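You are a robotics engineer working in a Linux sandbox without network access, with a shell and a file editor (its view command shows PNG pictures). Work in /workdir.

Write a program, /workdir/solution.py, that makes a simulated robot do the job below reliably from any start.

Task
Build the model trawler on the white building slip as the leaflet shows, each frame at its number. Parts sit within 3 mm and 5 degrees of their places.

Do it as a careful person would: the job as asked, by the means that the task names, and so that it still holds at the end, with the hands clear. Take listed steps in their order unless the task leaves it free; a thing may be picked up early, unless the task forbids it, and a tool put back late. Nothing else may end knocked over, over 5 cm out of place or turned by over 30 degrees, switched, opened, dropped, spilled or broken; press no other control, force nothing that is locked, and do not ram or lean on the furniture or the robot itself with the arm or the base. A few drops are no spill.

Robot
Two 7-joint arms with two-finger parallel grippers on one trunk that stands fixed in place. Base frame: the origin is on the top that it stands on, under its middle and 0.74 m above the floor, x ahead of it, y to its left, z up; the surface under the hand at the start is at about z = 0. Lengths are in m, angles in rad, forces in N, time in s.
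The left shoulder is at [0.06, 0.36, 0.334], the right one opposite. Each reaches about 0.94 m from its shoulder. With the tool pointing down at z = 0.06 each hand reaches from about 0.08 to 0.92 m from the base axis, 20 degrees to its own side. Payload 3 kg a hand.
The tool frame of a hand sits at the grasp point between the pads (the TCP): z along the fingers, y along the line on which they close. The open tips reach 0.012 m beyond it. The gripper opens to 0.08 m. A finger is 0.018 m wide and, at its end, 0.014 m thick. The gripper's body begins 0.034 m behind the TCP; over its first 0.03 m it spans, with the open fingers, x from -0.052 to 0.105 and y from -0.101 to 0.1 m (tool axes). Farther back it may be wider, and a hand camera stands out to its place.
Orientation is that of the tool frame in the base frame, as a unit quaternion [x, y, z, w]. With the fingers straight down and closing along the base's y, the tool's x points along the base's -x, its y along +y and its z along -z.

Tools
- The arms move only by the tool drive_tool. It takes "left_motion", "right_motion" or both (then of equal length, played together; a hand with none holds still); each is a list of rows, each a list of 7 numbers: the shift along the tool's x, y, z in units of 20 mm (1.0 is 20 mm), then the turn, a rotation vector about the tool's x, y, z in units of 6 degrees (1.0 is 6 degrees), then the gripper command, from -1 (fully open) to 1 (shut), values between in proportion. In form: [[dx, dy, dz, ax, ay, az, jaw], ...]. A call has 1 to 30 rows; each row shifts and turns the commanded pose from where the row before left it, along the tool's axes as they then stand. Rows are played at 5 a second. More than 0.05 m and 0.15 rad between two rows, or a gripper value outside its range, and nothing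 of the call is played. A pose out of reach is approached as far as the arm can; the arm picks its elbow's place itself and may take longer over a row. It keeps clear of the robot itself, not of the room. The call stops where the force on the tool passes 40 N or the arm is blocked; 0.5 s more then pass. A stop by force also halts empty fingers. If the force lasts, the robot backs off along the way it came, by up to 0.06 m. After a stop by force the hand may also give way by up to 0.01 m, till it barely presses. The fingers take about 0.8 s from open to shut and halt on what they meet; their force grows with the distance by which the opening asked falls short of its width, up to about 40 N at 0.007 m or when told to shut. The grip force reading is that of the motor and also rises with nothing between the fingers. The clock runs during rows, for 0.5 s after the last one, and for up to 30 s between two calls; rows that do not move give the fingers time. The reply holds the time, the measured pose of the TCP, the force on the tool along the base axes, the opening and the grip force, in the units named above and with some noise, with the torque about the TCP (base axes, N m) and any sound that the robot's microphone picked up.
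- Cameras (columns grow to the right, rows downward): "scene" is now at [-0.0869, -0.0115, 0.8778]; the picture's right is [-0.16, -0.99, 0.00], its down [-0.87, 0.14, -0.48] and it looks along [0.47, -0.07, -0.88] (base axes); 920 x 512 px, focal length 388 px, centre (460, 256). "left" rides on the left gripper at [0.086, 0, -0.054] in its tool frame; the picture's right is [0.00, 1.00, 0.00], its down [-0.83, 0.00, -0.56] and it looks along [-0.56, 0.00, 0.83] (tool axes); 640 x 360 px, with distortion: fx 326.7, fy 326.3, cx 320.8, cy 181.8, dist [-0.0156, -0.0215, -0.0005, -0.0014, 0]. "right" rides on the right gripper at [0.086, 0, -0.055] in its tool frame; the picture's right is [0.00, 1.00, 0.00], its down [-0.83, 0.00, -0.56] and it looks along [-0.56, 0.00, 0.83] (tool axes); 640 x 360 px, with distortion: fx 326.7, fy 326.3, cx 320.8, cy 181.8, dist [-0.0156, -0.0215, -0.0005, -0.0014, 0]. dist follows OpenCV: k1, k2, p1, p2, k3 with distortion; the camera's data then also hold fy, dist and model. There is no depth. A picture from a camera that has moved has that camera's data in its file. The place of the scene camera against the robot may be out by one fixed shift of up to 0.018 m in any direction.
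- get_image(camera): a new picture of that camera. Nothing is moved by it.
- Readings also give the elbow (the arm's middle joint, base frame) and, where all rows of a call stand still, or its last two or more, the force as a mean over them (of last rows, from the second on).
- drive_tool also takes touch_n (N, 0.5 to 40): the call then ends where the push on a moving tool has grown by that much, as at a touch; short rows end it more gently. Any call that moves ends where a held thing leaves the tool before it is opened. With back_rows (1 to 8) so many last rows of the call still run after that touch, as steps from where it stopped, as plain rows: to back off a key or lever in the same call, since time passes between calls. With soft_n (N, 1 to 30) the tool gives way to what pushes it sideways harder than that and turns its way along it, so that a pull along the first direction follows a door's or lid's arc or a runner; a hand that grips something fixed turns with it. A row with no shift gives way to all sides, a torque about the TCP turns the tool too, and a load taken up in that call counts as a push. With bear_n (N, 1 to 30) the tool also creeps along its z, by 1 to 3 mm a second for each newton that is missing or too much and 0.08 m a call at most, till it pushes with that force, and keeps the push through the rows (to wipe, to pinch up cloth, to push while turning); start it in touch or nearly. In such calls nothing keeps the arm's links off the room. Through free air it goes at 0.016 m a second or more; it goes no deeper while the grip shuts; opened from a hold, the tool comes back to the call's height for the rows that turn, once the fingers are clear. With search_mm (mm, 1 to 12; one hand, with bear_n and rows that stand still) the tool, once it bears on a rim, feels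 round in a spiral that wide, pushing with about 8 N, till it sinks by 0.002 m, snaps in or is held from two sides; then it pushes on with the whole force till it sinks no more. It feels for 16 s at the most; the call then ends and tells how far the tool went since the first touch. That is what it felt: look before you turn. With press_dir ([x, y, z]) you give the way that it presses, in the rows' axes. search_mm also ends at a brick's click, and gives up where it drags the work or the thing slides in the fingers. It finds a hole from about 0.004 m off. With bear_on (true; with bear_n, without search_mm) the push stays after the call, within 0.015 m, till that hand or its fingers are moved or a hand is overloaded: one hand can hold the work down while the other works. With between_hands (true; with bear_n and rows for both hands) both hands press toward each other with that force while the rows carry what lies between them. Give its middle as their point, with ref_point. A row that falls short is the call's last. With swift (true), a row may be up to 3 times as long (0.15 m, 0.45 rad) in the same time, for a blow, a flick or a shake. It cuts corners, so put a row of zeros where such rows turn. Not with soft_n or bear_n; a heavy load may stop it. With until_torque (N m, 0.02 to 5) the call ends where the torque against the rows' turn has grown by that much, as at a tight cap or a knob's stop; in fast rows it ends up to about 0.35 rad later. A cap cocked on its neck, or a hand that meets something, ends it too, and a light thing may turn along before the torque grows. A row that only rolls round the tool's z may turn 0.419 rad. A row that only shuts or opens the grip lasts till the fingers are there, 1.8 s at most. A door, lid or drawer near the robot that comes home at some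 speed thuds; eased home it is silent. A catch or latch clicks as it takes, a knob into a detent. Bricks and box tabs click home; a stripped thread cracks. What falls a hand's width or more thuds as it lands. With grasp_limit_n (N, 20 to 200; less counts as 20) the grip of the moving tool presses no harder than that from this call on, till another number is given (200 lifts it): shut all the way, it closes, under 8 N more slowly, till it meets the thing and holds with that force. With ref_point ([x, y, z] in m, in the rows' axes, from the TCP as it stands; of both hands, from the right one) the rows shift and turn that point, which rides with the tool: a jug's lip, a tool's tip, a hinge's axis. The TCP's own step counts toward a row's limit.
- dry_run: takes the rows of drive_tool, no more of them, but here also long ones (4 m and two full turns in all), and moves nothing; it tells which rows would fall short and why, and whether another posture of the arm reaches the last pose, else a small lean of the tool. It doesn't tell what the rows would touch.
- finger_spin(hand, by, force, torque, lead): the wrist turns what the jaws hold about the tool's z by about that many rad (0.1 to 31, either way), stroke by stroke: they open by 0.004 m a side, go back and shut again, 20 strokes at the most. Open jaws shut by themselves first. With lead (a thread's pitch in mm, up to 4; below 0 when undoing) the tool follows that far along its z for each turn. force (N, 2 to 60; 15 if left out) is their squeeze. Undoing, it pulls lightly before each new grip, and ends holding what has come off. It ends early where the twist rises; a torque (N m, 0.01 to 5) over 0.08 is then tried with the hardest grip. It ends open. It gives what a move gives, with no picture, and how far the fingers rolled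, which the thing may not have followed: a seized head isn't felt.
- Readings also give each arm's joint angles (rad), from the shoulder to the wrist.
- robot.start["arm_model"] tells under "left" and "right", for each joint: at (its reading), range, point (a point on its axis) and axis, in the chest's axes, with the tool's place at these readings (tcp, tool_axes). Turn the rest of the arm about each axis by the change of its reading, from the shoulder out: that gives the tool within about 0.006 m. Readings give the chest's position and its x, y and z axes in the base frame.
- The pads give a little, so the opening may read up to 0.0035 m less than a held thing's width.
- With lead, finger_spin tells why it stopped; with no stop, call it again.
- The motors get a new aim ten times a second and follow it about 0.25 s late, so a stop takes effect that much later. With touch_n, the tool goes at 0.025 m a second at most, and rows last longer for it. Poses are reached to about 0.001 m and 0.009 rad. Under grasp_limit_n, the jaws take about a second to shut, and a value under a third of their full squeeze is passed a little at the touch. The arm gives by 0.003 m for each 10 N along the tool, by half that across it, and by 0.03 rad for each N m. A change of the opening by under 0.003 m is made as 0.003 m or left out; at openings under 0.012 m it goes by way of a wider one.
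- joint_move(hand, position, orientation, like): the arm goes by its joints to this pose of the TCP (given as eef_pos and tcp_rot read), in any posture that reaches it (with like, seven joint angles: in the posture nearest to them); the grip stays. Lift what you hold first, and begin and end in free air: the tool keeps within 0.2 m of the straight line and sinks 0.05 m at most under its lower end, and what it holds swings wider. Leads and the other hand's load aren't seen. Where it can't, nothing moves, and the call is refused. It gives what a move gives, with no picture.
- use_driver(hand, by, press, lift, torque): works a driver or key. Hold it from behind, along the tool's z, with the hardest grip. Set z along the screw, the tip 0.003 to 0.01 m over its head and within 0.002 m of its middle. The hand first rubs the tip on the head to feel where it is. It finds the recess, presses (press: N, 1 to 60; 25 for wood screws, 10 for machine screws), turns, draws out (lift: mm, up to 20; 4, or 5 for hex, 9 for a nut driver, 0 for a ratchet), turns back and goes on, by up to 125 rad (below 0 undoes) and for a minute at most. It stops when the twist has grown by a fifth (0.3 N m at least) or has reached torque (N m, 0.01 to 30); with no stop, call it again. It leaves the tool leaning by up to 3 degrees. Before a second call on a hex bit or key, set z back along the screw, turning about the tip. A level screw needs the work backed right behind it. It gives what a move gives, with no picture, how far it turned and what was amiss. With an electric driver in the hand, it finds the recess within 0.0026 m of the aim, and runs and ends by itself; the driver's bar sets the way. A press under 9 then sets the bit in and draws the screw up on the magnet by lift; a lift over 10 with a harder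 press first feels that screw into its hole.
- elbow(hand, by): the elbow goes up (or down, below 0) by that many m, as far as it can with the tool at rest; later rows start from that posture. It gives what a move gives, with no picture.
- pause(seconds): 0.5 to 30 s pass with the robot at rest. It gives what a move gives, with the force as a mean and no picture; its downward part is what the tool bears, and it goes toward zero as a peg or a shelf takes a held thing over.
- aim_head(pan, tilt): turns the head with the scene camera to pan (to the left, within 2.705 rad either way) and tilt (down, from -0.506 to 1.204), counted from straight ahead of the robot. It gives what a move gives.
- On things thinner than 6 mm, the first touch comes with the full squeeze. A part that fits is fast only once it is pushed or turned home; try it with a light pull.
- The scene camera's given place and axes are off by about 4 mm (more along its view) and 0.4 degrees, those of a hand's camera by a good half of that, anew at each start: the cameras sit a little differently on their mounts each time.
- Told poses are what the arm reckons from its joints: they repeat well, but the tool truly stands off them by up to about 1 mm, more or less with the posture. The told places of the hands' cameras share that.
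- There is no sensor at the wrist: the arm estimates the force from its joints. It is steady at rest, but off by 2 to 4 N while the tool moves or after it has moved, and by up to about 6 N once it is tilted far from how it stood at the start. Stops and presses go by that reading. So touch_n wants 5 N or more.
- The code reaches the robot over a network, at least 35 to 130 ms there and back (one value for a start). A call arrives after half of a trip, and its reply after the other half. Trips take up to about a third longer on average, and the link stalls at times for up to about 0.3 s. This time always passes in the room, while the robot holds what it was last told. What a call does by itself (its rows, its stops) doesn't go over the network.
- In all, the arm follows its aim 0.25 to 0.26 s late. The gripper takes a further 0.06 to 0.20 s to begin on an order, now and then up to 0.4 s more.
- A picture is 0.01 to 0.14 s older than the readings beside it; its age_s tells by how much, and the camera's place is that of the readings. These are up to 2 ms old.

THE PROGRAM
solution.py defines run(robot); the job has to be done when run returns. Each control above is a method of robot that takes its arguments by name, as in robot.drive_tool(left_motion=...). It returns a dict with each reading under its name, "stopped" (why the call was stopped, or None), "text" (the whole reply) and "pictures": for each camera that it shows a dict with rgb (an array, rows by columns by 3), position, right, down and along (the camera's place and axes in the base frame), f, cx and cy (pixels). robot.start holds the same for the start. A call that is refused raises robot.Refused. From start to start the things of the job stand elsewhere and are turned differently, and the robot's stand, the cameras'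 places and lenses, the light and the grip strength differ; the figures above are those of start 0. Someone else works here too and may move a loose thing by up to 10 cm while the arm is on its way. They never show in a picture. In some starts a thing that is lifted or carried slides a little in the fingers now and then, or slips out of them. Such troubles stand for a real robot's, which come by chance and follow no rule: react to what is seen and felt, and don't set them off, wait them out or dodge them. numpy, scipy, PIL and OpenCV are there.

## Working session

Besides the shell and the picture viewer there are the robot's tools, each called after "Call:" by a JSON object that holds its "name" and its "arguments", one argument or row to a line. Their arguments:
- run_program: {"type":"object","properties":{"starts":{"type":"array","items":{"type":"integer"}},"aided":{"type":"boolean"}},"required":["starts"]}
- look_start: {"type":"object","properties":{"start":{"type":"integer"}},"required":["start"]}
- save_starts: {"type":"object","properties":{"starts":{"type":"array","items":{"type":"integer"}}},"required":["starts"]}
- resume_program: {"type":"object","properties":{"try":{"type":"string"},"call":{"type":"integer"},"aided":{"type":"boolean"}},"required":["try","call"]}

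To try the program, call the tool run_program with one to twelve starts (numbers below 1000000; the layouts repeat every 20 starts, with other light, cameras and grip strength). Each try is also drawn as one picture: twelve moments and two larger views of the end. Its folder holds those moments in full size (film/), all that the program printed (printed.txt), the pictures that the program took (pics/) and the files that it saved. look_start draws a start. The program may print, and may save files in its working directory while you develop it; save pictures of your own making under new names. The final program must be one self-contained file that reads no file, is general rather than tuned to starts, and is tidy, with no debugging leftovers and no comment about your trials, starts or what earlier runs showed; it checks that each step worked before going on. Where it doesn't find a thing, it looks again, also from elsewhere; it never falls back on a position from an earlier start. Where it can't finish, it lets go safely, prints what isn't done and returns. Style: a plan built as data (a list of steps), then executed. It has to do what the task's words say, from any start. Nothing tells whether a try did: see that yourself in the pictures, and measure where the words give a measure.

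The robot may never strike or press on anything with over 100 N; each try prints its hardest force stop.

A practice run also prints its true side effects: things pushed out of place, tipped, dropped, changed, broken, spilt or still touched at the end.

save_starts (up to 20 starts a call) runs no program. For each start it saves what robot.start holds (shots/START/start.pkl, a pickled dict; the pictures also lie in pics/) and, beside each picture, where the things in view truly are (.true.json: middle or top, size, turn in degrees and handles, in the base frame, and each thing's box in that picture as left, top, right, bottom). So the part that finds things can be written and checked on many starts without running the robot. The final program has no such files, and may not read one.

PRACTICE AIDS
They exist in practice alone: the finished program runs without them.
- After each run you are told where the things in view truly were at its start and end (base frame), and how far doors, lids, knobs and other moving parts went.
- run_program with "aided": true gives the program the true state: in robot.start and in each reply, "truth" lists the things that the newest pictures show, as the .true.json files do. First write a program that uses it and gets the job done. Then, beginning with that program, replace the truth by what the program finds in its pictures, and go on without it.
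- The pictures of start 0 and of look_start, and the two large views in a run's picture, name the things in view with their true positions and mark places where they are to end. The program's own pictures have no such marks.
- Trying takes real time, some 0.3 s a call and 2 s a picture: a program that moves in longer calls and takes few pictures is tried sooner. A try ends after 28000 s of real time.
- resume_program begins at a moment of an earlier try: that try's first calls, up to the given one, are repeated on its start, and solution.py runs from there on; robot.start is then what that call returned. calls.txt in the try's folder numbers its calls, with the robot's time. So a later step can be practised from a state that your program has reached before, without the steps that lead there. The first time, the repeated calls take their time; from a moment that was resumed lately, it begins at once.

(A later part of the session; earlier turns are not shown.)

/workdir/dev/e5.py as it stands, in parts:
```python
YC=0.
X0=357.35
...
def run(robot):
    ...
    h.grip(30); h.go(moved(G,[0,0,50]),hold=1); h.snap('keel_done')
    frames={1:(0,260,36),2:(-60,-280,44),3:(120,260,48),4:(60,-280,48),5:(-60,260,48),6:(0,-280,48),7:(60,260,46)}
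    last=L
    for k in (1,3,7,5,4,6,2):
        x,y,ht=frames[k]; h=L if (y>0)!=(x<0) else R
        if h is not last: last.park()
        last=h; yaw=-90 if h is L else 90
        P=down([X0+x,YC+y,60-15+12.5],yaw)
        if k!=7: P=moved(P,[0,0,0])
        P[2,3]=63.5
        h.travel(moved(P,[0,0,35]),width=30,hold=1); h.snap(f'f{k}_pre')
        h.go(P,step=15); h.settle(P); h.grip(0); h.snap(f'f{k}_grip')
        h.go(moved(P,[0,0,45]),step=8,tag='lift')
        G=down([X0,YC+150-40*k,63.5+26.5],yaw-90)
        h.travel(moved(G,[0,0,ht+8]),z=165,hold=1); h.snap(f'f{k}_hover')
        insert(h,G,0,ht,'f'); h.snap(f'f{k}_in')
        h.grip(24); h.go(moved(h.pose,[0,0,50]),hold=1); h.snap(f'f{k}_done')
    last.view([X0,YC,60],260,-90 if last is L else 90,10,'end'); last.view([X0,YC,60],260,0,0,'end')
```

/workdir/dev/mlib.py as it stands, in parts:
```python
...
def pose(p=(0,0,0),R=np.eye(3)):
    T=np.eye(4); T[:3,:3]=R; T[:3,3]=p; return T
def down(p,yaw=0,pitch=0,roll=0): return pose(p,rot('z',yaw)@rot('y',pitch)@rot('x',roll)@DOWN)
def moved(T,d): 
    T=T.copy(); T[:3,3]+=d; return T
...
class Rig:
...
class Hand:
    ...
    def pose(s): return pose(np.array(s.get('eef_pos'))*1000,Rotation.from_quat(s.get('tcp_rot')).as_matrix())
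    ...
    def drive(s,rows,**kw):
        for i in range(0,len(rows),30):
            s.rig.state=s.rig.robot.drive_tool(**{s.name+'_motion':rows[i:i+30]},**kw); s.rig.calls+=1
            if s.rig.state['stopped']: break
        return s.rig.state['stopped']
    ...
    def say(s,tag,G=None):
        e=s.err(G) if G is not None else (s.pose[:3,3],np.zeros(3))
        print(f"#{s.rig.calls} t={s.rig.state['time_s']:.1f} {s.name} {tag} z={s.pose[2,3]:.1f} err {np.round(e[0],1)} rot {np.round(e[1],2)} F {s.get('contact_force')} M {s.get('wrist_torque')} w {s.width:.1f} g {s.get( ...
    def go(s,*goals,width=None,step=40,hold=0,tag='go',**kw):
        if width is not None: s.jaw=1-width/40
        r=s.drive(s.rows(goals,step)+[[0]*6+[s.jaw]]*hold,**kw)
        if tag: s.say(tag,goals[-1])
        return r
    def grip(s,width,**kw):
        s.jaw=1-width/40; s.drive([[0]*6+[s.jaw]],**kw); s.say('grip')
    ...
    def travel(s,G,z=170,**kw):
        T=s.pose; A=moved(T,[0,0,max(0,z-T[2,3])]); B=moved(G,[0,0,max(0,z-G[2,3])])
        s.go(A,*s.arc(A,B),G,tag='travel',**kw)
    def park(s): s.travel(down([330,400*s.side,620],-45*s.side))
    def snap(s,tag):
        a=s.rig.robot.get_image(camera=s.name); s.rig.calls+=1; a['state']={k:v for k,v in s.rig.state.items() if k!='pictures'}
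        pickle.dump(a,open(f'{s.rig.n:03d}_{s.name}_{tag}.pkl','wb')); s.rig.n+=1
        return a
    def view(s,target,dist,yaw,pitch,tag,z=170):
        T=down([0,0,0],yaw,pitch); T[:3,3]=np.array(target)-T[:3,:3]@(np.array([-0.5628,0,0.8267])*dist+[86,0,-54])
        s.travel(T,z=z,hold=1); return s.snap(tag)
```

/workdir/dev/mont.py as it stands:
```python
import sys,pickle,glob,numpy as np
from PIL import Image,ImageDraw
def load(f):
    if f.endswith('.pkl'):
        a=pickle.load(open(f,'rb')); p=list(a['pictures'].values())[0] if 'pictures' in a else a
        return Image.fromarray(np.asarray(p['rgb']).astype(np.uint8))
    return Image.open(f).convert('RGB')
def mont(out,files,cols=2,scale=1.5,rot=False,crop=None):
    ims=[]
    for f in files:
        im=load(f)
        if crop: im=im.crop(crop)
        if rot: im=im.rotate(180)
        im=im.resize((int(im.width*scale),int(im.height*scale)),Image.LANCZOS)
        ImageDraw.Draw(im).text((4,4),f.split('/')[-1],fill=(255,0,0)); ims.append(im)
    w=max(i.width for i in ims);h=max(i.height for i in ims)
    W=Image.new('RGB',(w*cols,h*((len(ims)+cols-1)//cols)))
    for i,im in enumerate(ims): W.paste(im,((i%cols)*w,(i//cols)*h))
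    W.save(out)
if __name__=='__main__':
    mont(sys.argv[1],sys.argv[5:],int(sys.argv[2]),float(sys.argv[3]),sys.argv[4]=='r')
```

```bash
cd /workdir/dev && python3 - <<'EOF'
s=open('e5.py').read()
s=s.replace("""        if k!=7: P=moved(P,[0,0,0])
        P[2,3]=63.5
""","""        P[2,3]=57.5; P=moved(P,-14*P[:3,0])
""").replace("G=down([X0,YC+150-40*k,63.5+26.5],yaw-90)","G=down([X0,YC+150-40*k,57.5+26.5],yaw-90); G=moved(G,-14*G[:3,0])")
open('e5.py','w').write(s)
EOF
cat mlib.py e5.py > ../solution.py
```

```text
(no output)
```

Call:
{"name": "run_program", "arguments": {
  "starts": [1],
  "aided": true
}}

```text
start 1: the program ran to its end; ended at 304 s after 240 calls; force stops 0; side effects: none; picture: runs/007_start1/film.png
truly, at the start (base frame, m): plywood keel middle [0.269, -0.018, 0.044], turned -90.0 degrees; hull frame middle [0.357, 0.26, 0.042], turned 0.0 degrees; hull frame middle [0.297, -0.28, 0.038], turned 0.0 degrees; hull frame middle [0.477, 0.26, 0.036], turned 0.0 degrees; hull frame middle [0.417, -0.28, 0.036], turned 0.0 degrees; hull frame middle [0.297, 0.26, 0.036], turned 0.0 degrees; hull frame middle [0.357, -0.28, 0.036], turned 0.0 degrees; hull frame middle [0.417, 0.26, 0.037], turned 0.0 degrees; brown stringer middle [0.217, 0.125, 0.02], turned -90.0 degrees; brown stringer middle [0.217, -0.145, 0.02], turned -90.0 degrees; aft deck middle [0.475, 0.09, 0.031], turned -90.0 degrees; fore deck middle [0.475, -0.109, 0.02], turned -90.0 degrees; trawler wheelhouse middle [0.502, -0.277, 0.029], turned -130.0 degrees; trawler mast middle [0.487, -0.325, 0.055], turned -90.0 degrees; leaflet middle [0.642, -0.01, 0.133], turned -90.0 degrees; building slip middle [0.357, 0.0, 0.023], turned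 -90.0 degrees
truly, at the end (base frame, m): plywood keel middle [0.357, -0.017, 0.06], turned -90.0 degrees; hull frame middle [0.357, 0.11, 0.068], turned -90.0 degrees; hull frame middle [0.357, 0.07, 0.064], turned -90.0 degrees; hull frame middle [0.357, 0.03, 0.062], turned -90.0 degrees; hull frame middle [0.357, -0.01, 0.062], turned -90.0 degrees; hull frame middle [0.357, -0.05, 0.062], turned -90.0 degrees; hull frame middle [0.357, -0.09, 0.062], turned -90.0 degrees; hull frame middle [0.357, -0.13, 0.063], turned -90.0 degrees; brown stringer middle [0.217, 0.125, 0.02], turned -90.0 degrees; brown stringer middle [0.217, -0.145, 0.02], turned -90.0 degrees; aft deck middle [0.475, 0.09, 0.031], turned -90.0 degrees; fore deck middle [0.475, -0.109, 0.02], turned -90.0 degrees; trawler wheelhouse middle [0.502, -0.277, 0.029], turned -130.0 degrees; trawler mast middle [0.487, -0.325, 0.055], turned -90.0 degrees; building slip middle [0.357, 0.0, 0.023], turned -90.0 degrees; trawler kit board middle [0.357, -0.01, 0.025], turned -90.0 degrees
ht_width: 0.0036
right_grip_force: 22.8
right_joint angles: [0.284, 0.18, 0.384, 2.672, -0.208, 0.316, 0.86]
right_elbow: [0.1781, -0.2929, 0.631]
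r
#206 t=256.9 right grip z=82.6 err [371.7 -89.8  82.6] rot [0. 0. 0.] F [0.9, 0.0, -0.8] M [0.1, 0.32, -0.01] w 23.6 g 0.1 stop None
#207 t=258.1 right go z=133.0 err [-0.3 -0.4  0.4] rot [0. 0. 0.] F [1.2, 0.3, -2.0] M [-0.05, 0.17, -0.08] w 23.6 g 0.1 stop None
#209 t=262.4 right travel z=619.1 err [ 0.1 -1.2 -0.9] rot [ 0.26 -0.02 -0.08] F [0.2, 0.9, -0.9] M [-0.15, 0.21, -0.25] w 23.6 g 0.0 stop None
#211 t=271.3 left travel z=91.5 err [ 0.4  0.7 -1. ] rot [0.16 0.   0.16] F [2.1, -0.8, 1.2] M [0.05, 0.37, 0.03] w 30.4 g 0.0 stop None
#213 t=272.5 left go z=57.7 err [ 0.2 -1.   0.2] rot [0.   0.   0.16] F [-0.3, 1.2, 2.0] M [-0.12, 0.11, 0.25] w 30.4 g 0.0 stop None
#219 t=277.1 left settle5 z=57.8 err [-0.1  0.5  0.3] rot [ 0.  0. -0.] F [0.8, -1.0, 2.2] M [0.03, 0.24, 0.13] w 30.4 g 0.1 stop None
#220 t=278.3 left grip z=58.1 err [ 297.1 -293.7   58.1] rot [0. 0. 0.] F [0.8, -0.3, 1.5] M [0.01, 0.25, 0.19] w 3.6 g 23.0 stop None
#222 t=280.2 left lift z=102.7 err [-0.1  0.1  0.2] rot [ 0.   -0.16 -0.  ] F [2.1, 0.3, 0.0] M [-0.17, 0.34, 0.06] w 3.6 g 23.0 stop None
#223 t=284.1 left travel z=134.7 err [-0.1 -0.6 -1.3] rot [-0.    0.11 -0.11] F [1.5, 1.2, 1.8] M [-0.18, 0.28, 0.17] w 3.6 g 23.4 stop None
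#225 t=285.0 left near z=129.5 err [0.3 0.2 0. ] rot [-0.11  0.11 -0.11] F [1.3, -0.8, 1.9] M [0.03, 0.23, 0.16] w 3.6 g 22.8 stop None
#231 t=289.6 left settle5 z=129.0 err [-0.5  0.1 -0.5] rot [ 0.23 -0.34 -0.11] F [1.7, 0.7, 1.4] M [0.01, 0.39, 0.15] w 3.6 g 22.8 stop None
#232 t=293.7 left down z=84.2 err [ 0.9 -0.1  1.7] rot [-0.11  0.23 -0.  ] F [0.0, 0.6, 3.1] M [-0.01, 0.19, 0.16] w 3.6 g 23.0 stop stopped in row 16 (left hand): the force on the tool changed by as much as was asked; the commanded pose now lies on the row's line, as far along as the tool got
#234 t=294.9 left grip z=84.1 err [344.3  69.9  84.1] rot [0. 0. 0.] F [0.2, 0.4, 2.3] M [0.0, 0.21, 0.15] w 23.6 g 0.1 stop None
#235 t=296.1 left go z=133.8 err [-0.8  0.7 -0.3] rot [ 0.11 -0.11 -0.  ] F [1.1, 1.0, -0.1] M [0.03, 0.22, -0.03] w 23.6 g 0.0 stop None
#237 t=300.2 left travel z=229.4 err [ 0.4 -0.7  0.4] rot [ 0.14 -0.09  0.07] F [1.4, 1.3, -0.8] M [-0.2, 0.36, 0.19] w 23.6 g 0.0 stop None
#239 t=304.3 left travel z=220.7 err [-0.6  0.2 -0.2] rot [-0.11 -0.11  0.11] F [1.8, -0.2, 1.3] M [0.11, 0.49, 0.22] w 23.6 g 0.1 stop None
```

```bash
cd /workdir; grep -v "^[a-z]" runs/007_start1/printed.txt | grep -E "down|search|settle|grip z|stop" | cut -c1-210 | grep -vE "travel| go |lift|near" | head -70; grep -A3 search runs/007_start1/printed.txt | head -40 | cut -c1-400
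```

```text
#35 t=57.4 left settle5 z=57.9 err [ 0.4 -0.4 -0.1] rot [-0.08  0.24 -0.4 ] F [1.2, -0.7, 0.8] M [0.11, 0.22, 0.0] w 30.1 g 0.1 stop None
#37 t=58.6 left grip z=57.9 err [269.5  -8.4  57.9] rot [0. 0. 0.] F [0.1, -0.7, 0.9] M [0.0, 0.25, 0.08] w 4.1 g 22.7 stop None
#49 t=67.3 left settle5 z=85.6 err [-0.6  0.   0.1] rot [-0.08  0.24 -0.08] F [2.2, -0.5, -0.4] M [0.0, 0.52, 0.12] w 4.1 g 23.2 stop None
#50 t=69.5 left down z=74.1 err [-0.3 -0.7  1.6] rot [-0.08 -0.08 -0.  ] F [0.8, 0.9, 2.1] M [-0.05, 0.33, 0.26] w 4.1 g 22.2 stop stopped in row 5 (left hand): the force on the tool changed by as much as was a
#52 t=70.5 left grip z=74.0 err [357.1  -8.6  74. ] rot [0. 0. 0.] F [1.3, 0.9, 1.8] M [-0.1, 0.33, 0.2] w 29.9 g 0.0 stop None
#63 t=80.9 left settle5 z=58.1 err [-0.5  0.3  0.6] rot [-0.08  0.08 -0.  ] F [1.1, -0.2, 2.0] M [0.0, 0.19, 0.03] w 29.9 g 0.1 stop None
#64 t=81.9 left grip z=58.1 err [356.9 246.3  58.1] rot [0. 0. 0.] F [1.4, -0.2, 1.9] M [0.0, 0.22, 0.03] w 3.6 g 22.6 stop None
#75 t=93.2 left settle5 z=122.1 err [ 0.  -0.7  0.6] rot [ 0.   -0.34 -0.  ] F [1.9, 1.2, 1.8] M [-0.11, 0.33, 0.1] w 3.6 g 23.2 stop None
#76 t=96.8 left down z=84.1 err [0.  0.9 1.6] rot [ 0.   -0.23 -0.46] F [-0.1, -0.3, 2.3] M [-0.02, 0.09, 0.15] w 3.6 g 23.0 stop stopped in row 14 (left hand): the force on the tool changed by as much as was a
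#78 t=98.1 left grip z=84.0 err [343.3 111.   84. ] rot [0. 0. 0.] F [0.0, -0.2, 1.7] M [0.01, 0.09, 0.14] w 23.6 g 0.1 stop None
#89 t=109.2 left settle5 z=57.3 err [ 0.2  0.4 -0.2] rot [ 0.16  0.   -0.4 ] F [1.1, 0.1, -0.1] M [-0.05, 0.36, 0.11] w 29.6 g 0.0 stop None
#90 t=110.3 left grip z=57.6 err [477.2 246.1  57.6] rot [0. 0. 0.] F [2.8, 1.9, 1.6] M [-0.15, 0.5, -0.06] w 3.6 g 23.0 stop None
#101 t=121.7 left settle5 z=134.0 err [-0.2 -1.1  0.5] rot [-0.11  0.46 -0.34] F [-0.7, -0.1, 1.7] M [0.02, 0.06, 0.1] w 3.6 g 23.4 stop None
#102 t=126.2 left down z=83.3 err [0.  0.8 0.8] rot [0.23 0.   0.34] F [0.3, -0.4, 3.6] M [0.16, 0.16, 0.2] w 3.6 g 23.3 stop stopped in row 18 (left hand): the force on the tool changed by as much as was asked
#104 t=127.2 left grip z=83.2 err [343.3  30.8  83.2] rot [0. 0. 0.] F [0.6, 0.1, 3.0] M [0.14, 0.19, 0.21] w 23.6 g 0.1 stop None
#115 t=138.3 left settle5 z=57.1 err [-0.1  0.8 -0.4] rot [-0.16 -0.    0.32] F [0.4, 0.9, 1.7] M [-0.12, 0.22, 0.2] w 29.6 g 0.1 stop None
#116 t=139.9 left grip z=57.1 err [417.3 246.8  57.1] rot [0. 0. 0.] F [0.1, 0.7, 2.1] M [-0.1, 0.18, 0.19] w 3.6 g 22.8 stop None
#127 t=151.2 left settle5 z=131.4 err [-0.1  0.2 -0.1] rot [0.11 0.11 0.11] F [-1.3, 0.9, 1.1] M [-0.01, 0.08, 0.11] w 3.6 g 23.0 stop None
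#128 t=155.5 left down z=82.9 err [ 0.3 -0.6  0.4] rot [0.11 0.11 0.11] F [-0.7, 1.2, 1.5] M [-0.07, 0.07, 0.23] w 3.6 g 23.3 stop stopped in row 17 (left hand): the force on the tool changed by as much as was 
#130 t=156.6 left grip z=82.9 err [ 343.7 -130.6   82.9] rot [0. 0. 0.] F [-0.8, 1.2, 1.4] M [-0.07, 0.06, 0.23] w 24.5 g 0.0 stop None
#143 t=178.2 right settle5 z=58.1 err [ 0.4 -1.2  0.6] rot [-0.32 -0.16  0.  ] F [1.7, 0.4, -1.7] M [-0.18, 0.31, -0.14] w 29.8 g 0.1 stop None
#144 t=179.4 right grip z=58.0 err [297.2 274.   58. ] rot [0. 0. 0.] F [1.7, 0.5, -0.9] M [-0.01, 0.38, -0.09] w 3.6 g 22.9 stop None
#155 t=190.7 right settle5 z=133.5 err [0.3 0.5 0. ] rot [ 0.23 -0.11 -0.11] F [0.8, 0.0, -0.5] M [-0.07, 0.19, -0.07] w 3.6 g 23.1 stop None
#156 t=193.4 right down z=108.2 err [-0.3  0.  25.7] rot [-0.11  0.23 -0.11] F [1.9, -0.3, 1.6] M [0.06, 0.27, -0.07] w 3.6 g 22.2 stop stopped in row 11 (right hand): the force on the tool changed by as much a
#157 t=198.4 right search z=83.5 err [ 1.2 -0.4 -0.5] rot [ 0.11  0.69 -0.11] F [0.5, 0.0, -1.2] M [-0.18, 0.14, 0.18] w 3.6 g 23.0 stop stopped in row 2 (right hand): it sank and bears again, or is held from t
#159 t=199.5 right grip z=83.4 err [372.7 -50.4  83.4] rot [0. 0. 0.] F [0.6, 0.0, -1.4] M [-0.17, 0.16, 0.19] w 23.6 g 0.2 stop None
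#170 t=210.6 right settle5 z=57.7 err [ 0.  -0.2  0.2] rot [0.16 0.16 0.  ] F [1.0, 1.5, -1.8] M [-0.22, 0.23, -0.17] w 29.6 g 0.0 stop None
#171 t=211.8 right grip z=57.6 err [ 417.5 -265.8   57.6] rot [0. 0. 0.] F [-1.0, 1.2, -1.7] M [-0.07, 0.2, -0.11] w 3.6 g 23.3 stop None
#176 t=218.4 right settle0 z=133.0 err [-0.2  0.1 -0.5] rot [-0.11 -0.11  0.  ] F [1.0, -0.4, -0.3] M [-0.03, 0.21, 0.09] w 3.6 g 22.6 stop None
#177 t=222.8 right down z=83.3 err [ 1.1 -0.4  0.8] rot [-0.11 -0.11  0.  ] F [-0.2, 1.1, 0.8] M [-0.16, 0.24, -0.06] w 3.6 g 23.0 stop stopped in row 17 (right hand): the force on the tool changed by as much a
#179 t=224.1 right grip z=83.4 err [371.2 -10.6  83.4] rot [0. 0. 0.] F [1.0, 0.3, 0.5] M [0.12, 0.32, -0.19] w 23.6 g 0.1 stop None
#190 t=235.2 right settle5 z=57.3 err [-0.6  0.1 -0.2] rot [-0.   -0.32  0.4 ] F [0.8, 0.2, -2.2] M [-0.11, 0.16, -0.02] w 29.6 g 0.0 stop None
#191 t=236.3 right grip z=57.0 err [ 356.9 -266.3   57. ] rot [0. 0. 0.] F [0.0, 0.2, -2.1] M [-0.23, 0.09, -0.06] w 3.6 g 22.6 stop None
#202 t=247.7 right settle5 z=133.9 err [0.7 0.3 0.4] rot [-0.11  0.34  0.  ] F [-0.1, -0.4, 0.6] M [-0.11, 0.08, -0.32] w 3.6 g 23.2 stop None
#203 t=250.6 right down z=107.2 err [ 0.7  0.6 24.7] rot [-0.11  0.23  0.  ] F [0.8, 0.7, 1.3] M [-0.03, 0.11, -0.04] w 3.6 g 22.8 stop stopped in row 11 (right hand): the force on the tool changed by as much a
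#204 t=255.9 right search z=82.6 err [ 0.4  0.2 -1.4] rot [-0.11  0.34  0.11] F [1.0, 0.1, 0.0] M [0.1, 0.31, -0.01] w 3.6 g 22.8 stop stopped in row 2 (right hand): it sank and bears again, or is held from two
#206 t=256.9 right grip z=82.6 err [371.7 -89.8  82.6] rot [0. 0. 0.] F [0.9, 0.0, -0.8] M [0.1, 0.32, -0.01] w 23.6 g 0.1 stop None
#219 t=277.1 left settle5 z=57.8 err [-0.1  0.5  0.3] rot [ 0.  0. -0.] F [0.8, -1.0, 2.2] M [0.03, 0.24, 0.13] w 30.4 g 0.1 stop None
#220 t=278.3 left grip z=58.1 err [ 297.1 -293.7   58.1] rot [0. 0. 0.] F [0.8, -0.3, 1.5] M [0.01, 0.25, 0.19] w 3.6 g 23.0 stop None
#231 t=289.6 left settle5 z=129.0 err [-0.5  0.1 -0.5] rot [ 0.23 -0.34 -0.11] F [1.7, 0.7, 1.4] M [0.01, 0.39, 0.15] w 3.6 g 22.8 stop None
#232 t=293.7 left down z=84.2 err [ 0.9 -0.1  1.7] rot [-0.11  0.23 -0.  ] F [0.0, 0.6, 3.1] M [-0.01, 0.19, 0.16] w 3.6 g 23.0 stop stopped in row 16 (left hand): the force on the tool changed by as much as wa
#234 t=294.9 left grip z=84.1 err [344.3  69.9  84.1] rot [0. 0. 0.] F [0.2, 0.4, 2.3] M [0.0, 0.21, 0.15] w 23.6 g 0.1 stop None
#157 t=198.4 right search z=83.5 err [ 1.2 -0.4 -0.5] rot [ 0.11  0.69 -0.11] F [0.5, 0.0, -1.2] M [-0.18, 0.14, 0.18] w 3.6 g 23.0 stop stopped in row 2 (right hand): it sank and bears again, or is held from two sides; the commanded pose is now the measured one
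time_s: 198.4
left_eef_pos: [0.3291, 0.4002, 0.6195]
left_tcp_rot: [0.383, 0.924, 0.001, 0.0]
--
#204 t=255.9 right search z=82.6 err [ 0.4  0.2 -1.4] rot [-0.11  0.34  0.11] F [1.0, 0.1, 0.0] M [0.1, 0.31, -0.01] w 3.6 g 22.8 stop stopped in row 2 (right hand): it sank and bears again, or is held from two sides; the commanded pose is now the measured one
time_s: 255.9
left_eef_pos: [0.329, 0.4004, 0.6194]
left_tcp_rot: [0.383, 0.924, 0.001, 0.0]
```

View /workdir/runs/007_start1/film.png

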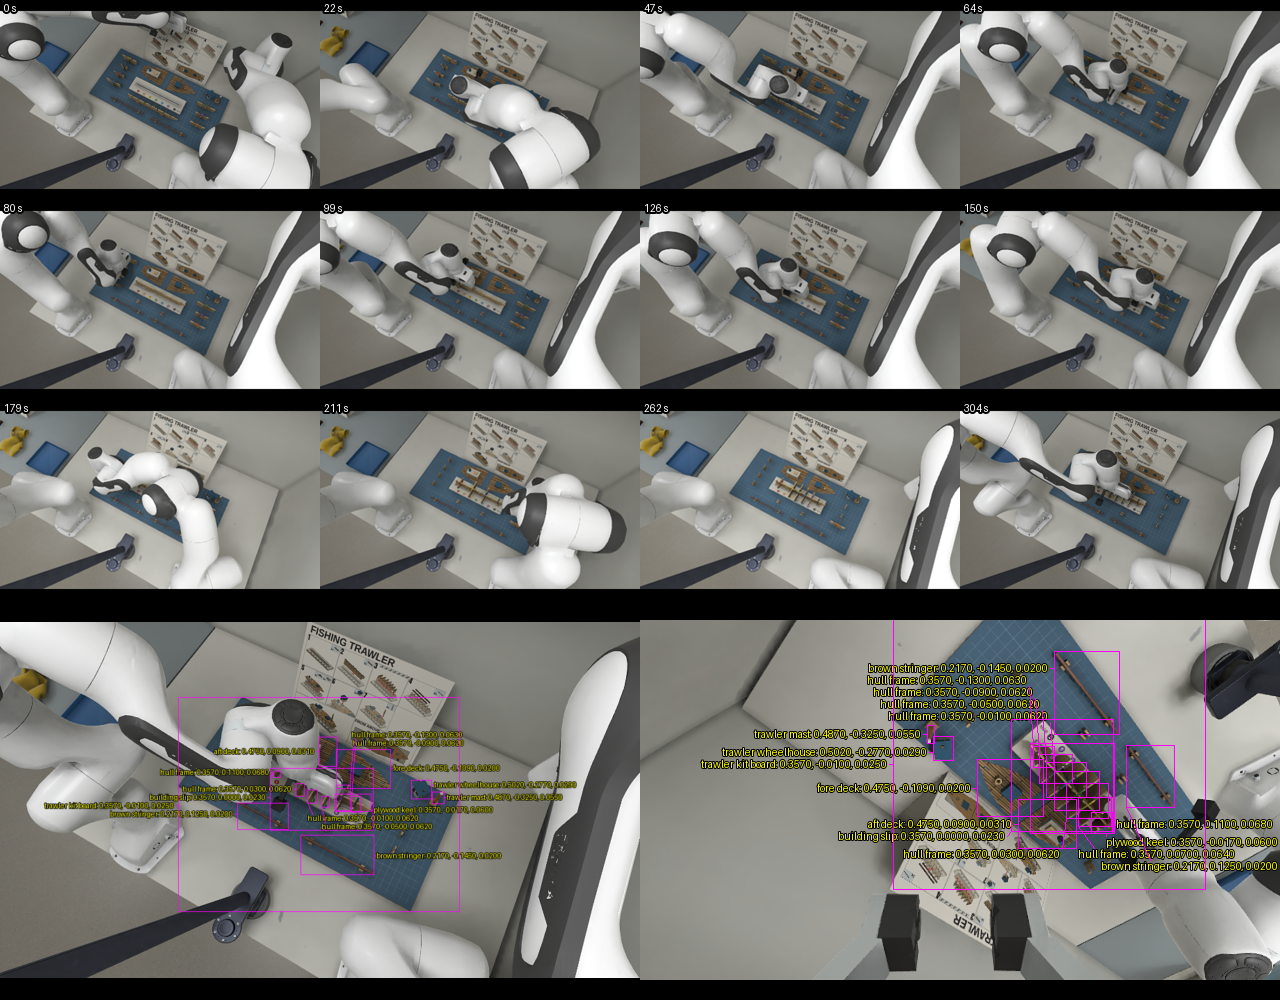

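```bash
cd /workdir/dev; R=../runs/007_start1; python3 mont.py a.png 3 1 r $R/*keel_{pre,grip,hover,in,done}.pkl $R/*f1_{pre,grip,hover,in}.pkl $R/*f6_{pre,hover,in,done}.pkl $R/*_end.pkl
```

```text
(no output)
```

View /workdir/dev/a.png

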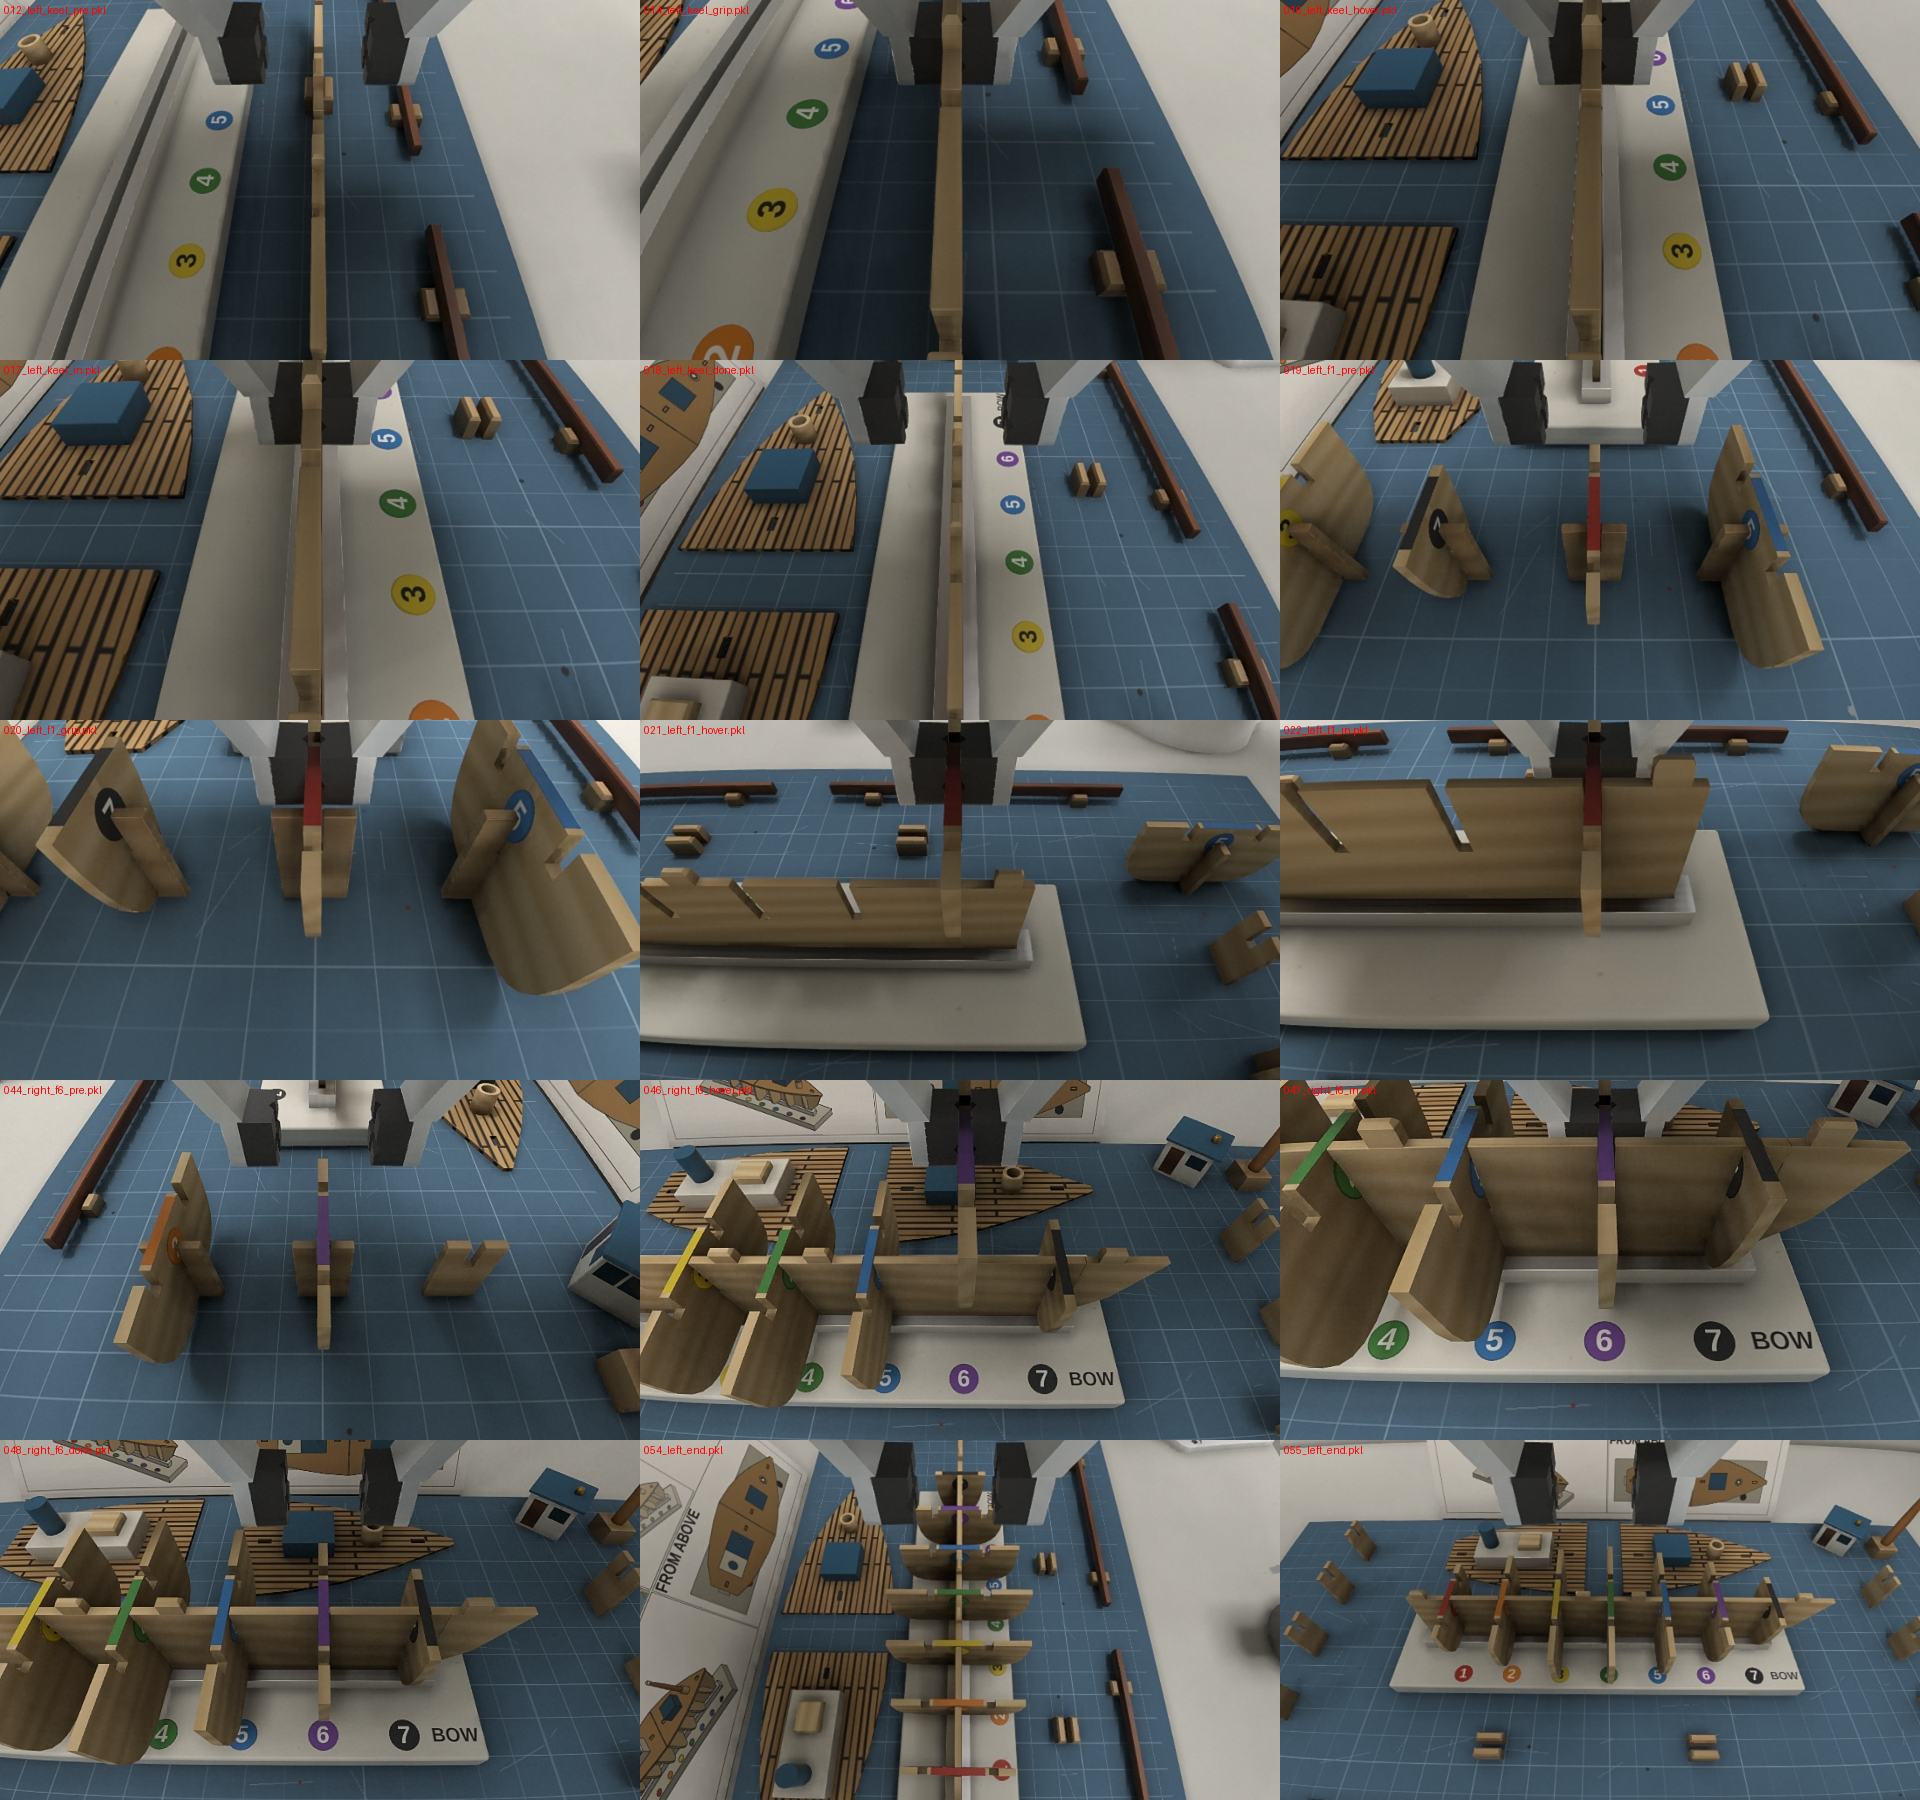

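```bash
cd /workdir/dev && cat > e6.py <<'EOF'
YC=0.
X0=357.35
def insert(h,G,depth,tol=1.5):
    h.go(moved(G,[0,0,depth+2]),step=10,tag='near')
    st=h.go(moved(G,[0,0,-1.5]),step=3,touch_n=6,tag='down')
    for i in range(2):
        if h.pose[2,3]>G[2,3]+tol:
            h.drive([[0]*6+[h.jaw]]*2,bear_n=8,search_mm=3); h.say('search',G)
def run(robot):
    g=Rig(robot); L,R=g.left,g.right
    for h,o,y,v in ((L,R,-145,21),(R,L,125,-21)):
        o.park(); yaw=-90*h.side
        P=down([X0-140,YC+y+40,32.5],yaw)
        h.travel(moved(P,[0,0,40]),width=24,hold=1); h.snap('st_pre')
        h.go(P,step=15); h.grip(0); h.snap('st_grip')
        h.go(moved(P,[0,0,20]),step=8,tag='lift')
        G=down([X0+v,YC+50,93.5],yaw)
        h.travel(moved(G,[0,0,18]),z=140,hold=1); h.snap('st_hover')
        insert(h,G,10); h.snap('st_in')
        h.go(moved(G,[0,0,6.5]),step=3)
        h.grip(16); h.go(moved(G,[0,0,50]),hold=1); h.snap('st_done')
    for name,y,u,z,w in (('aft',73.8,-50,41.5,33),('fore',-79.7,64.5,29,48)):
        h=R; P=down([X0+118,YC+y,z],0)
        h.travel(moved(P,[0,0,50]),width=w,hold=1); h.snap(name+'_pre')
        h.go(moved(P,[0,0,8]),step=15); h.snap(name+'_at')
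        h.go(moved(P,[0,0,-3 if name=='aft' else 0]),step=3,touch_n=5); 
        if name=='aft': h.go(moved(h.pose,[0,0,1]))
        h.grip(0); P=h.pose; h.snap(name+'_grip')
        h.go(moved(P,[0,0,20]),step=8,tag='lift')
        G=down([X0,YC-u,P[2,3]+76],0)
        h.travel(moved(G,[0,0,14]),z=160,hold=1); h.snap(name+'_hover')
        insert(h,G,7); h.snap(name+'_in')
        h.grip(w); h.go(moved(G,[0,0,50]),hold=1); h.snap(name+'_done')
    h=R; P=down([502.3,-277,41],50)
    h.travel(moved(P,[0,0,70]),width=56,hold=1); h.snap('wh_pre')
    h.go(P,step=15); h.grip(0); h.snap('wh_grip')
    G=down([X0,YC+50,41+94],90)
    h.travel(moved(G,[0,0,14]),z=190,hold=1); h.snap('wh_hover')
    insert(h,G,6); h.snap('wh_in')
    h.grip(56); h.go(moved(G,[0,0,50]),hold=1); h.snap('wh_done')
    P=down([487.4,-325.3,72],0)
    h.travel(moved(P,[0,0,50]),z=190,width=30,hold=1); h.snap('mast_pre')
    h.go(P,step=15); h.grip(0); h.snap('mast_grip')
    G=down([X0,YC-115,72+79],0)
    h.travel(moved(G,[0,0,22]),z=200,hold=1); h.snap('mast_hover')
    insert(h,G,14); h.snap('mast_in')
    h.grip(30); h.go(moved(G,[0,0,60]),hold=1); h.snap('mast_done')
    h.view([X0,YC,100],260,0,-10,'end',z=230)
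    h.park()
EOF
cat mlib.py e6.py > ../solution.py; tail -3 ../runs/007_start1/calls.txt
```

```text
238 300.3 s get_image
239 304.3 s drive_tool
240 304.3 s get_image
```

Call:
{"name": "resume_program", "arguments": {
  "try": "007_start1",
  "call": 239,
  "aided": true
}}

```text
start 1: the program ran to its end; ended at 475 s after 100 calls; force stops 0; side effects: none; picture: runs/008_start1/film.png
truly, at the start (base frame, m): plywood keel middle [0.269, -0.018, 0.044], turned -90.0 degrees; hull frame middle [0.357, 0.26, 0.042], turned 0.0 degrees; hull frame middle [0.297, -0.28, 0.038], turned 0.0 degrees; hull frame middle [0.477, 0.26, 0.036], turned 0.0 degrees; hull frame middle [0.417, -0.28, 0.036], turned 0.0 degrees; hull frame middle [0.297, 0.26, 0.036], turned 0.0 degrees; hull frame middle [0.357, -0.28, 0.036], turned 0.0 degrees; hull frame middle [0.417, 0.26, 0.037], turned 0.0 degrees; brown stringer middle [0.217, 0.125, 0.02], turned -90.0 degrees; brown stringer middle [0.217, -0.145, 0.02], turned -90.0 degrees; aft deck middle [0.475, 0.09, 0.031], turned -90.0 degrees; fore deck middle [0.475, -0.109, 0.02], turned -90.0 degrees; trawler wheelhouse middle [0.502, -0.277, 0.029], turned -130.0 degrees; trawler mast middle [0.487, -0.325, 0.055], turned -90.0 degrees; leaflet middle [0.642, -0.01, 0.133], turned -90.0 degrees; building slip middle [0.357, 0.0, 0.023], turned -90.0 degrees
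truly, at the end (base frame, m): plywood keel middle [0.355, -0.018, 0.059], turned -90.0 degrees; hull frame middle [0.354, 0.11, 0.068], turned -89.0 degrees; hull frame middle [0.355, 0.07, 0.064], turned -90.0 degrees; hull frame middle [0.355, 0.03, 0.062], turned -90.0 degrees; hull frame middle [0.355, -0.01, 0.062], turned -90.0 degrees; hull frame middle [0.355, -0.05, 0.062], turned -89.0 degrees; hull frame middle [0.355, -0.09, 0.062], turned -89.0 degrees; hull frame middle [0.355, -0.13, 0.063], turned -90.0 degrees; brown stringer middle [0.332, 0.009, 0.079], turned -90.0 degrees; brown stringer middle [0.374, 0.006, 0.082], turned -90.0 degrees; aft deck middle [0.352, 0.067, 0.107], turned -90.0 degrees; fore deck middle [0.353, -0.095, 0.095], turned -90.0 degrees; trawler wheelhouse middle [0.35, 0.05, 0.123], turned -90.0 degrees; trawler mast middle [0.312, -0.157, 0.05], turned -144.0 degrees
p stopped in row 3 (right hand): the force on the tool changed by as much as was asked; the commanded pose now lies on the row's line, as far along as the tool got
#79 t=437.1 right search z=135.3 err [2.7 0.7 0.3] rot [0.65 1.3  0.32] F [-0.6, 0.6, -0.3] M [-0.13, 0.2, 0.06] w 39.3 g 23.3 stop stopped in row 2 (right hand): it sank and bears again, or is held from two sides; the commanded pose is now the measured one
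#81 t=438.1 right grip z=135.2 err [360.1  50.7 135.2] rot [0. 0. 0.] F [-0.4, 0.8, -1.4] M [-0.14, 0.19, 0.1] w 56.3 g 0.1 stop None
#82 t=439.3 right go z=185.1 err [-0.3 -0.2  0.1] rot [-0.08 -0.24  0.  ] F [0.5, 0.5, -1.2] M [-0.05, 0.05, -0.09] w 56.3 g 0.0 stop None
#84 t=443.4 right travel z=121.5 err [ 0.5  0.2 -0.5] rot [-0.11  0.11  0.  ] F [0.7, 0.1, -0.7] M [0.1, 0.05, -0.08] w 30.3 g 0.1 stop None
#86 t=444.8 right go z=71.7 err [-0.4  0.3 -0.3] rot [-0.11  0.23  0.  ] F [0.8, 0.0, -1.8] M [0.03, 0.14, 0.2] w 30.3 g 0.0 stop None
#87 t=446.0 right grip z=71.8 err [ 486.9 -325.    71.8] rot [0. 0. 0.] F [0.9, -0.1, -1.6] M [0.02, 0.14, 0.2] w 8.7 g 22.7 stop None
#89 t=449.5 right travel z=173.4 err [-0.6 -0.3  0.4] rot [ 0.23  0.11 -0.11] F [0.5, 0.5, 1.0] M [-0.05, 0.03, 0.08] w 8.7 g 22.8 stop None
#91 t=450.3 right near z=167.2 err [0.5 0.1 0.2] rot [ 0.23  0.11 -0.11] F [0.5, 0.8, -0.4] M [-0.04, 0.14, 0.05] w 8.7 g 23.3 stop None
#92 t=451.4 right down z=166.9 err [ 0.4  0.4 17.4] rot [0.   0.   0.11] F [-0.3, 0.3, -1.1] M [0.17, 0.1, -0.07] w 8.7 g 23.2 stop stopped in row 3 (right hand): the force on the tool changed by as much as was asked; the commanded pose now lies on the row's line, as far along as the tool got
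#93 t=466.0 right search z=142.6 err [ 3.2 -3.5 -8.4] rot [-0.69  0.34  1.03] F [-0.9, 1.7, 0.3] M [-0.22, 0.05, 0.01] w 8.7 g 23.3 stop stopped in row 2 (right hand): it sank and bears again, or is held from two sides; the commanded pose is now the measured one
#95 t=467.1 right grip z=143.3 err [ 360.6 -118.5  143.3] rot [0. 0. 0.] F [-0.1, 1.5, -1.3] M [-0.01, 0.17, -0.13] w 29.8 g 0.1 stop None
#96 t=468.3 right go z=211.1 err [-0.6  0.1  0.1] rot [ 0.11 -0.23  0.11] F [0.6, -0.4, -1.1] M [0.03, 0.19, -0.12] w 29.8 g 0.0 stop None
#98 t=470.5 right travel z=248.3 err [0.3 0.1 0.3] rot [-0.12  0.02  0.1 ] F [2.2, 0.3, -1.0] M [0.06, 0.4, -0.02] w 29.8 g 0.1 stop None
#100 t=475.0 right travel z=618.4 err [-0.8 -1.  -1.6] rot [ 0.41 -0.08 -0.23] F [0.9, 1.5, -0.6] M [-0.12, 0.18, -0.2] w 29.8 g 0.0 stop None
```

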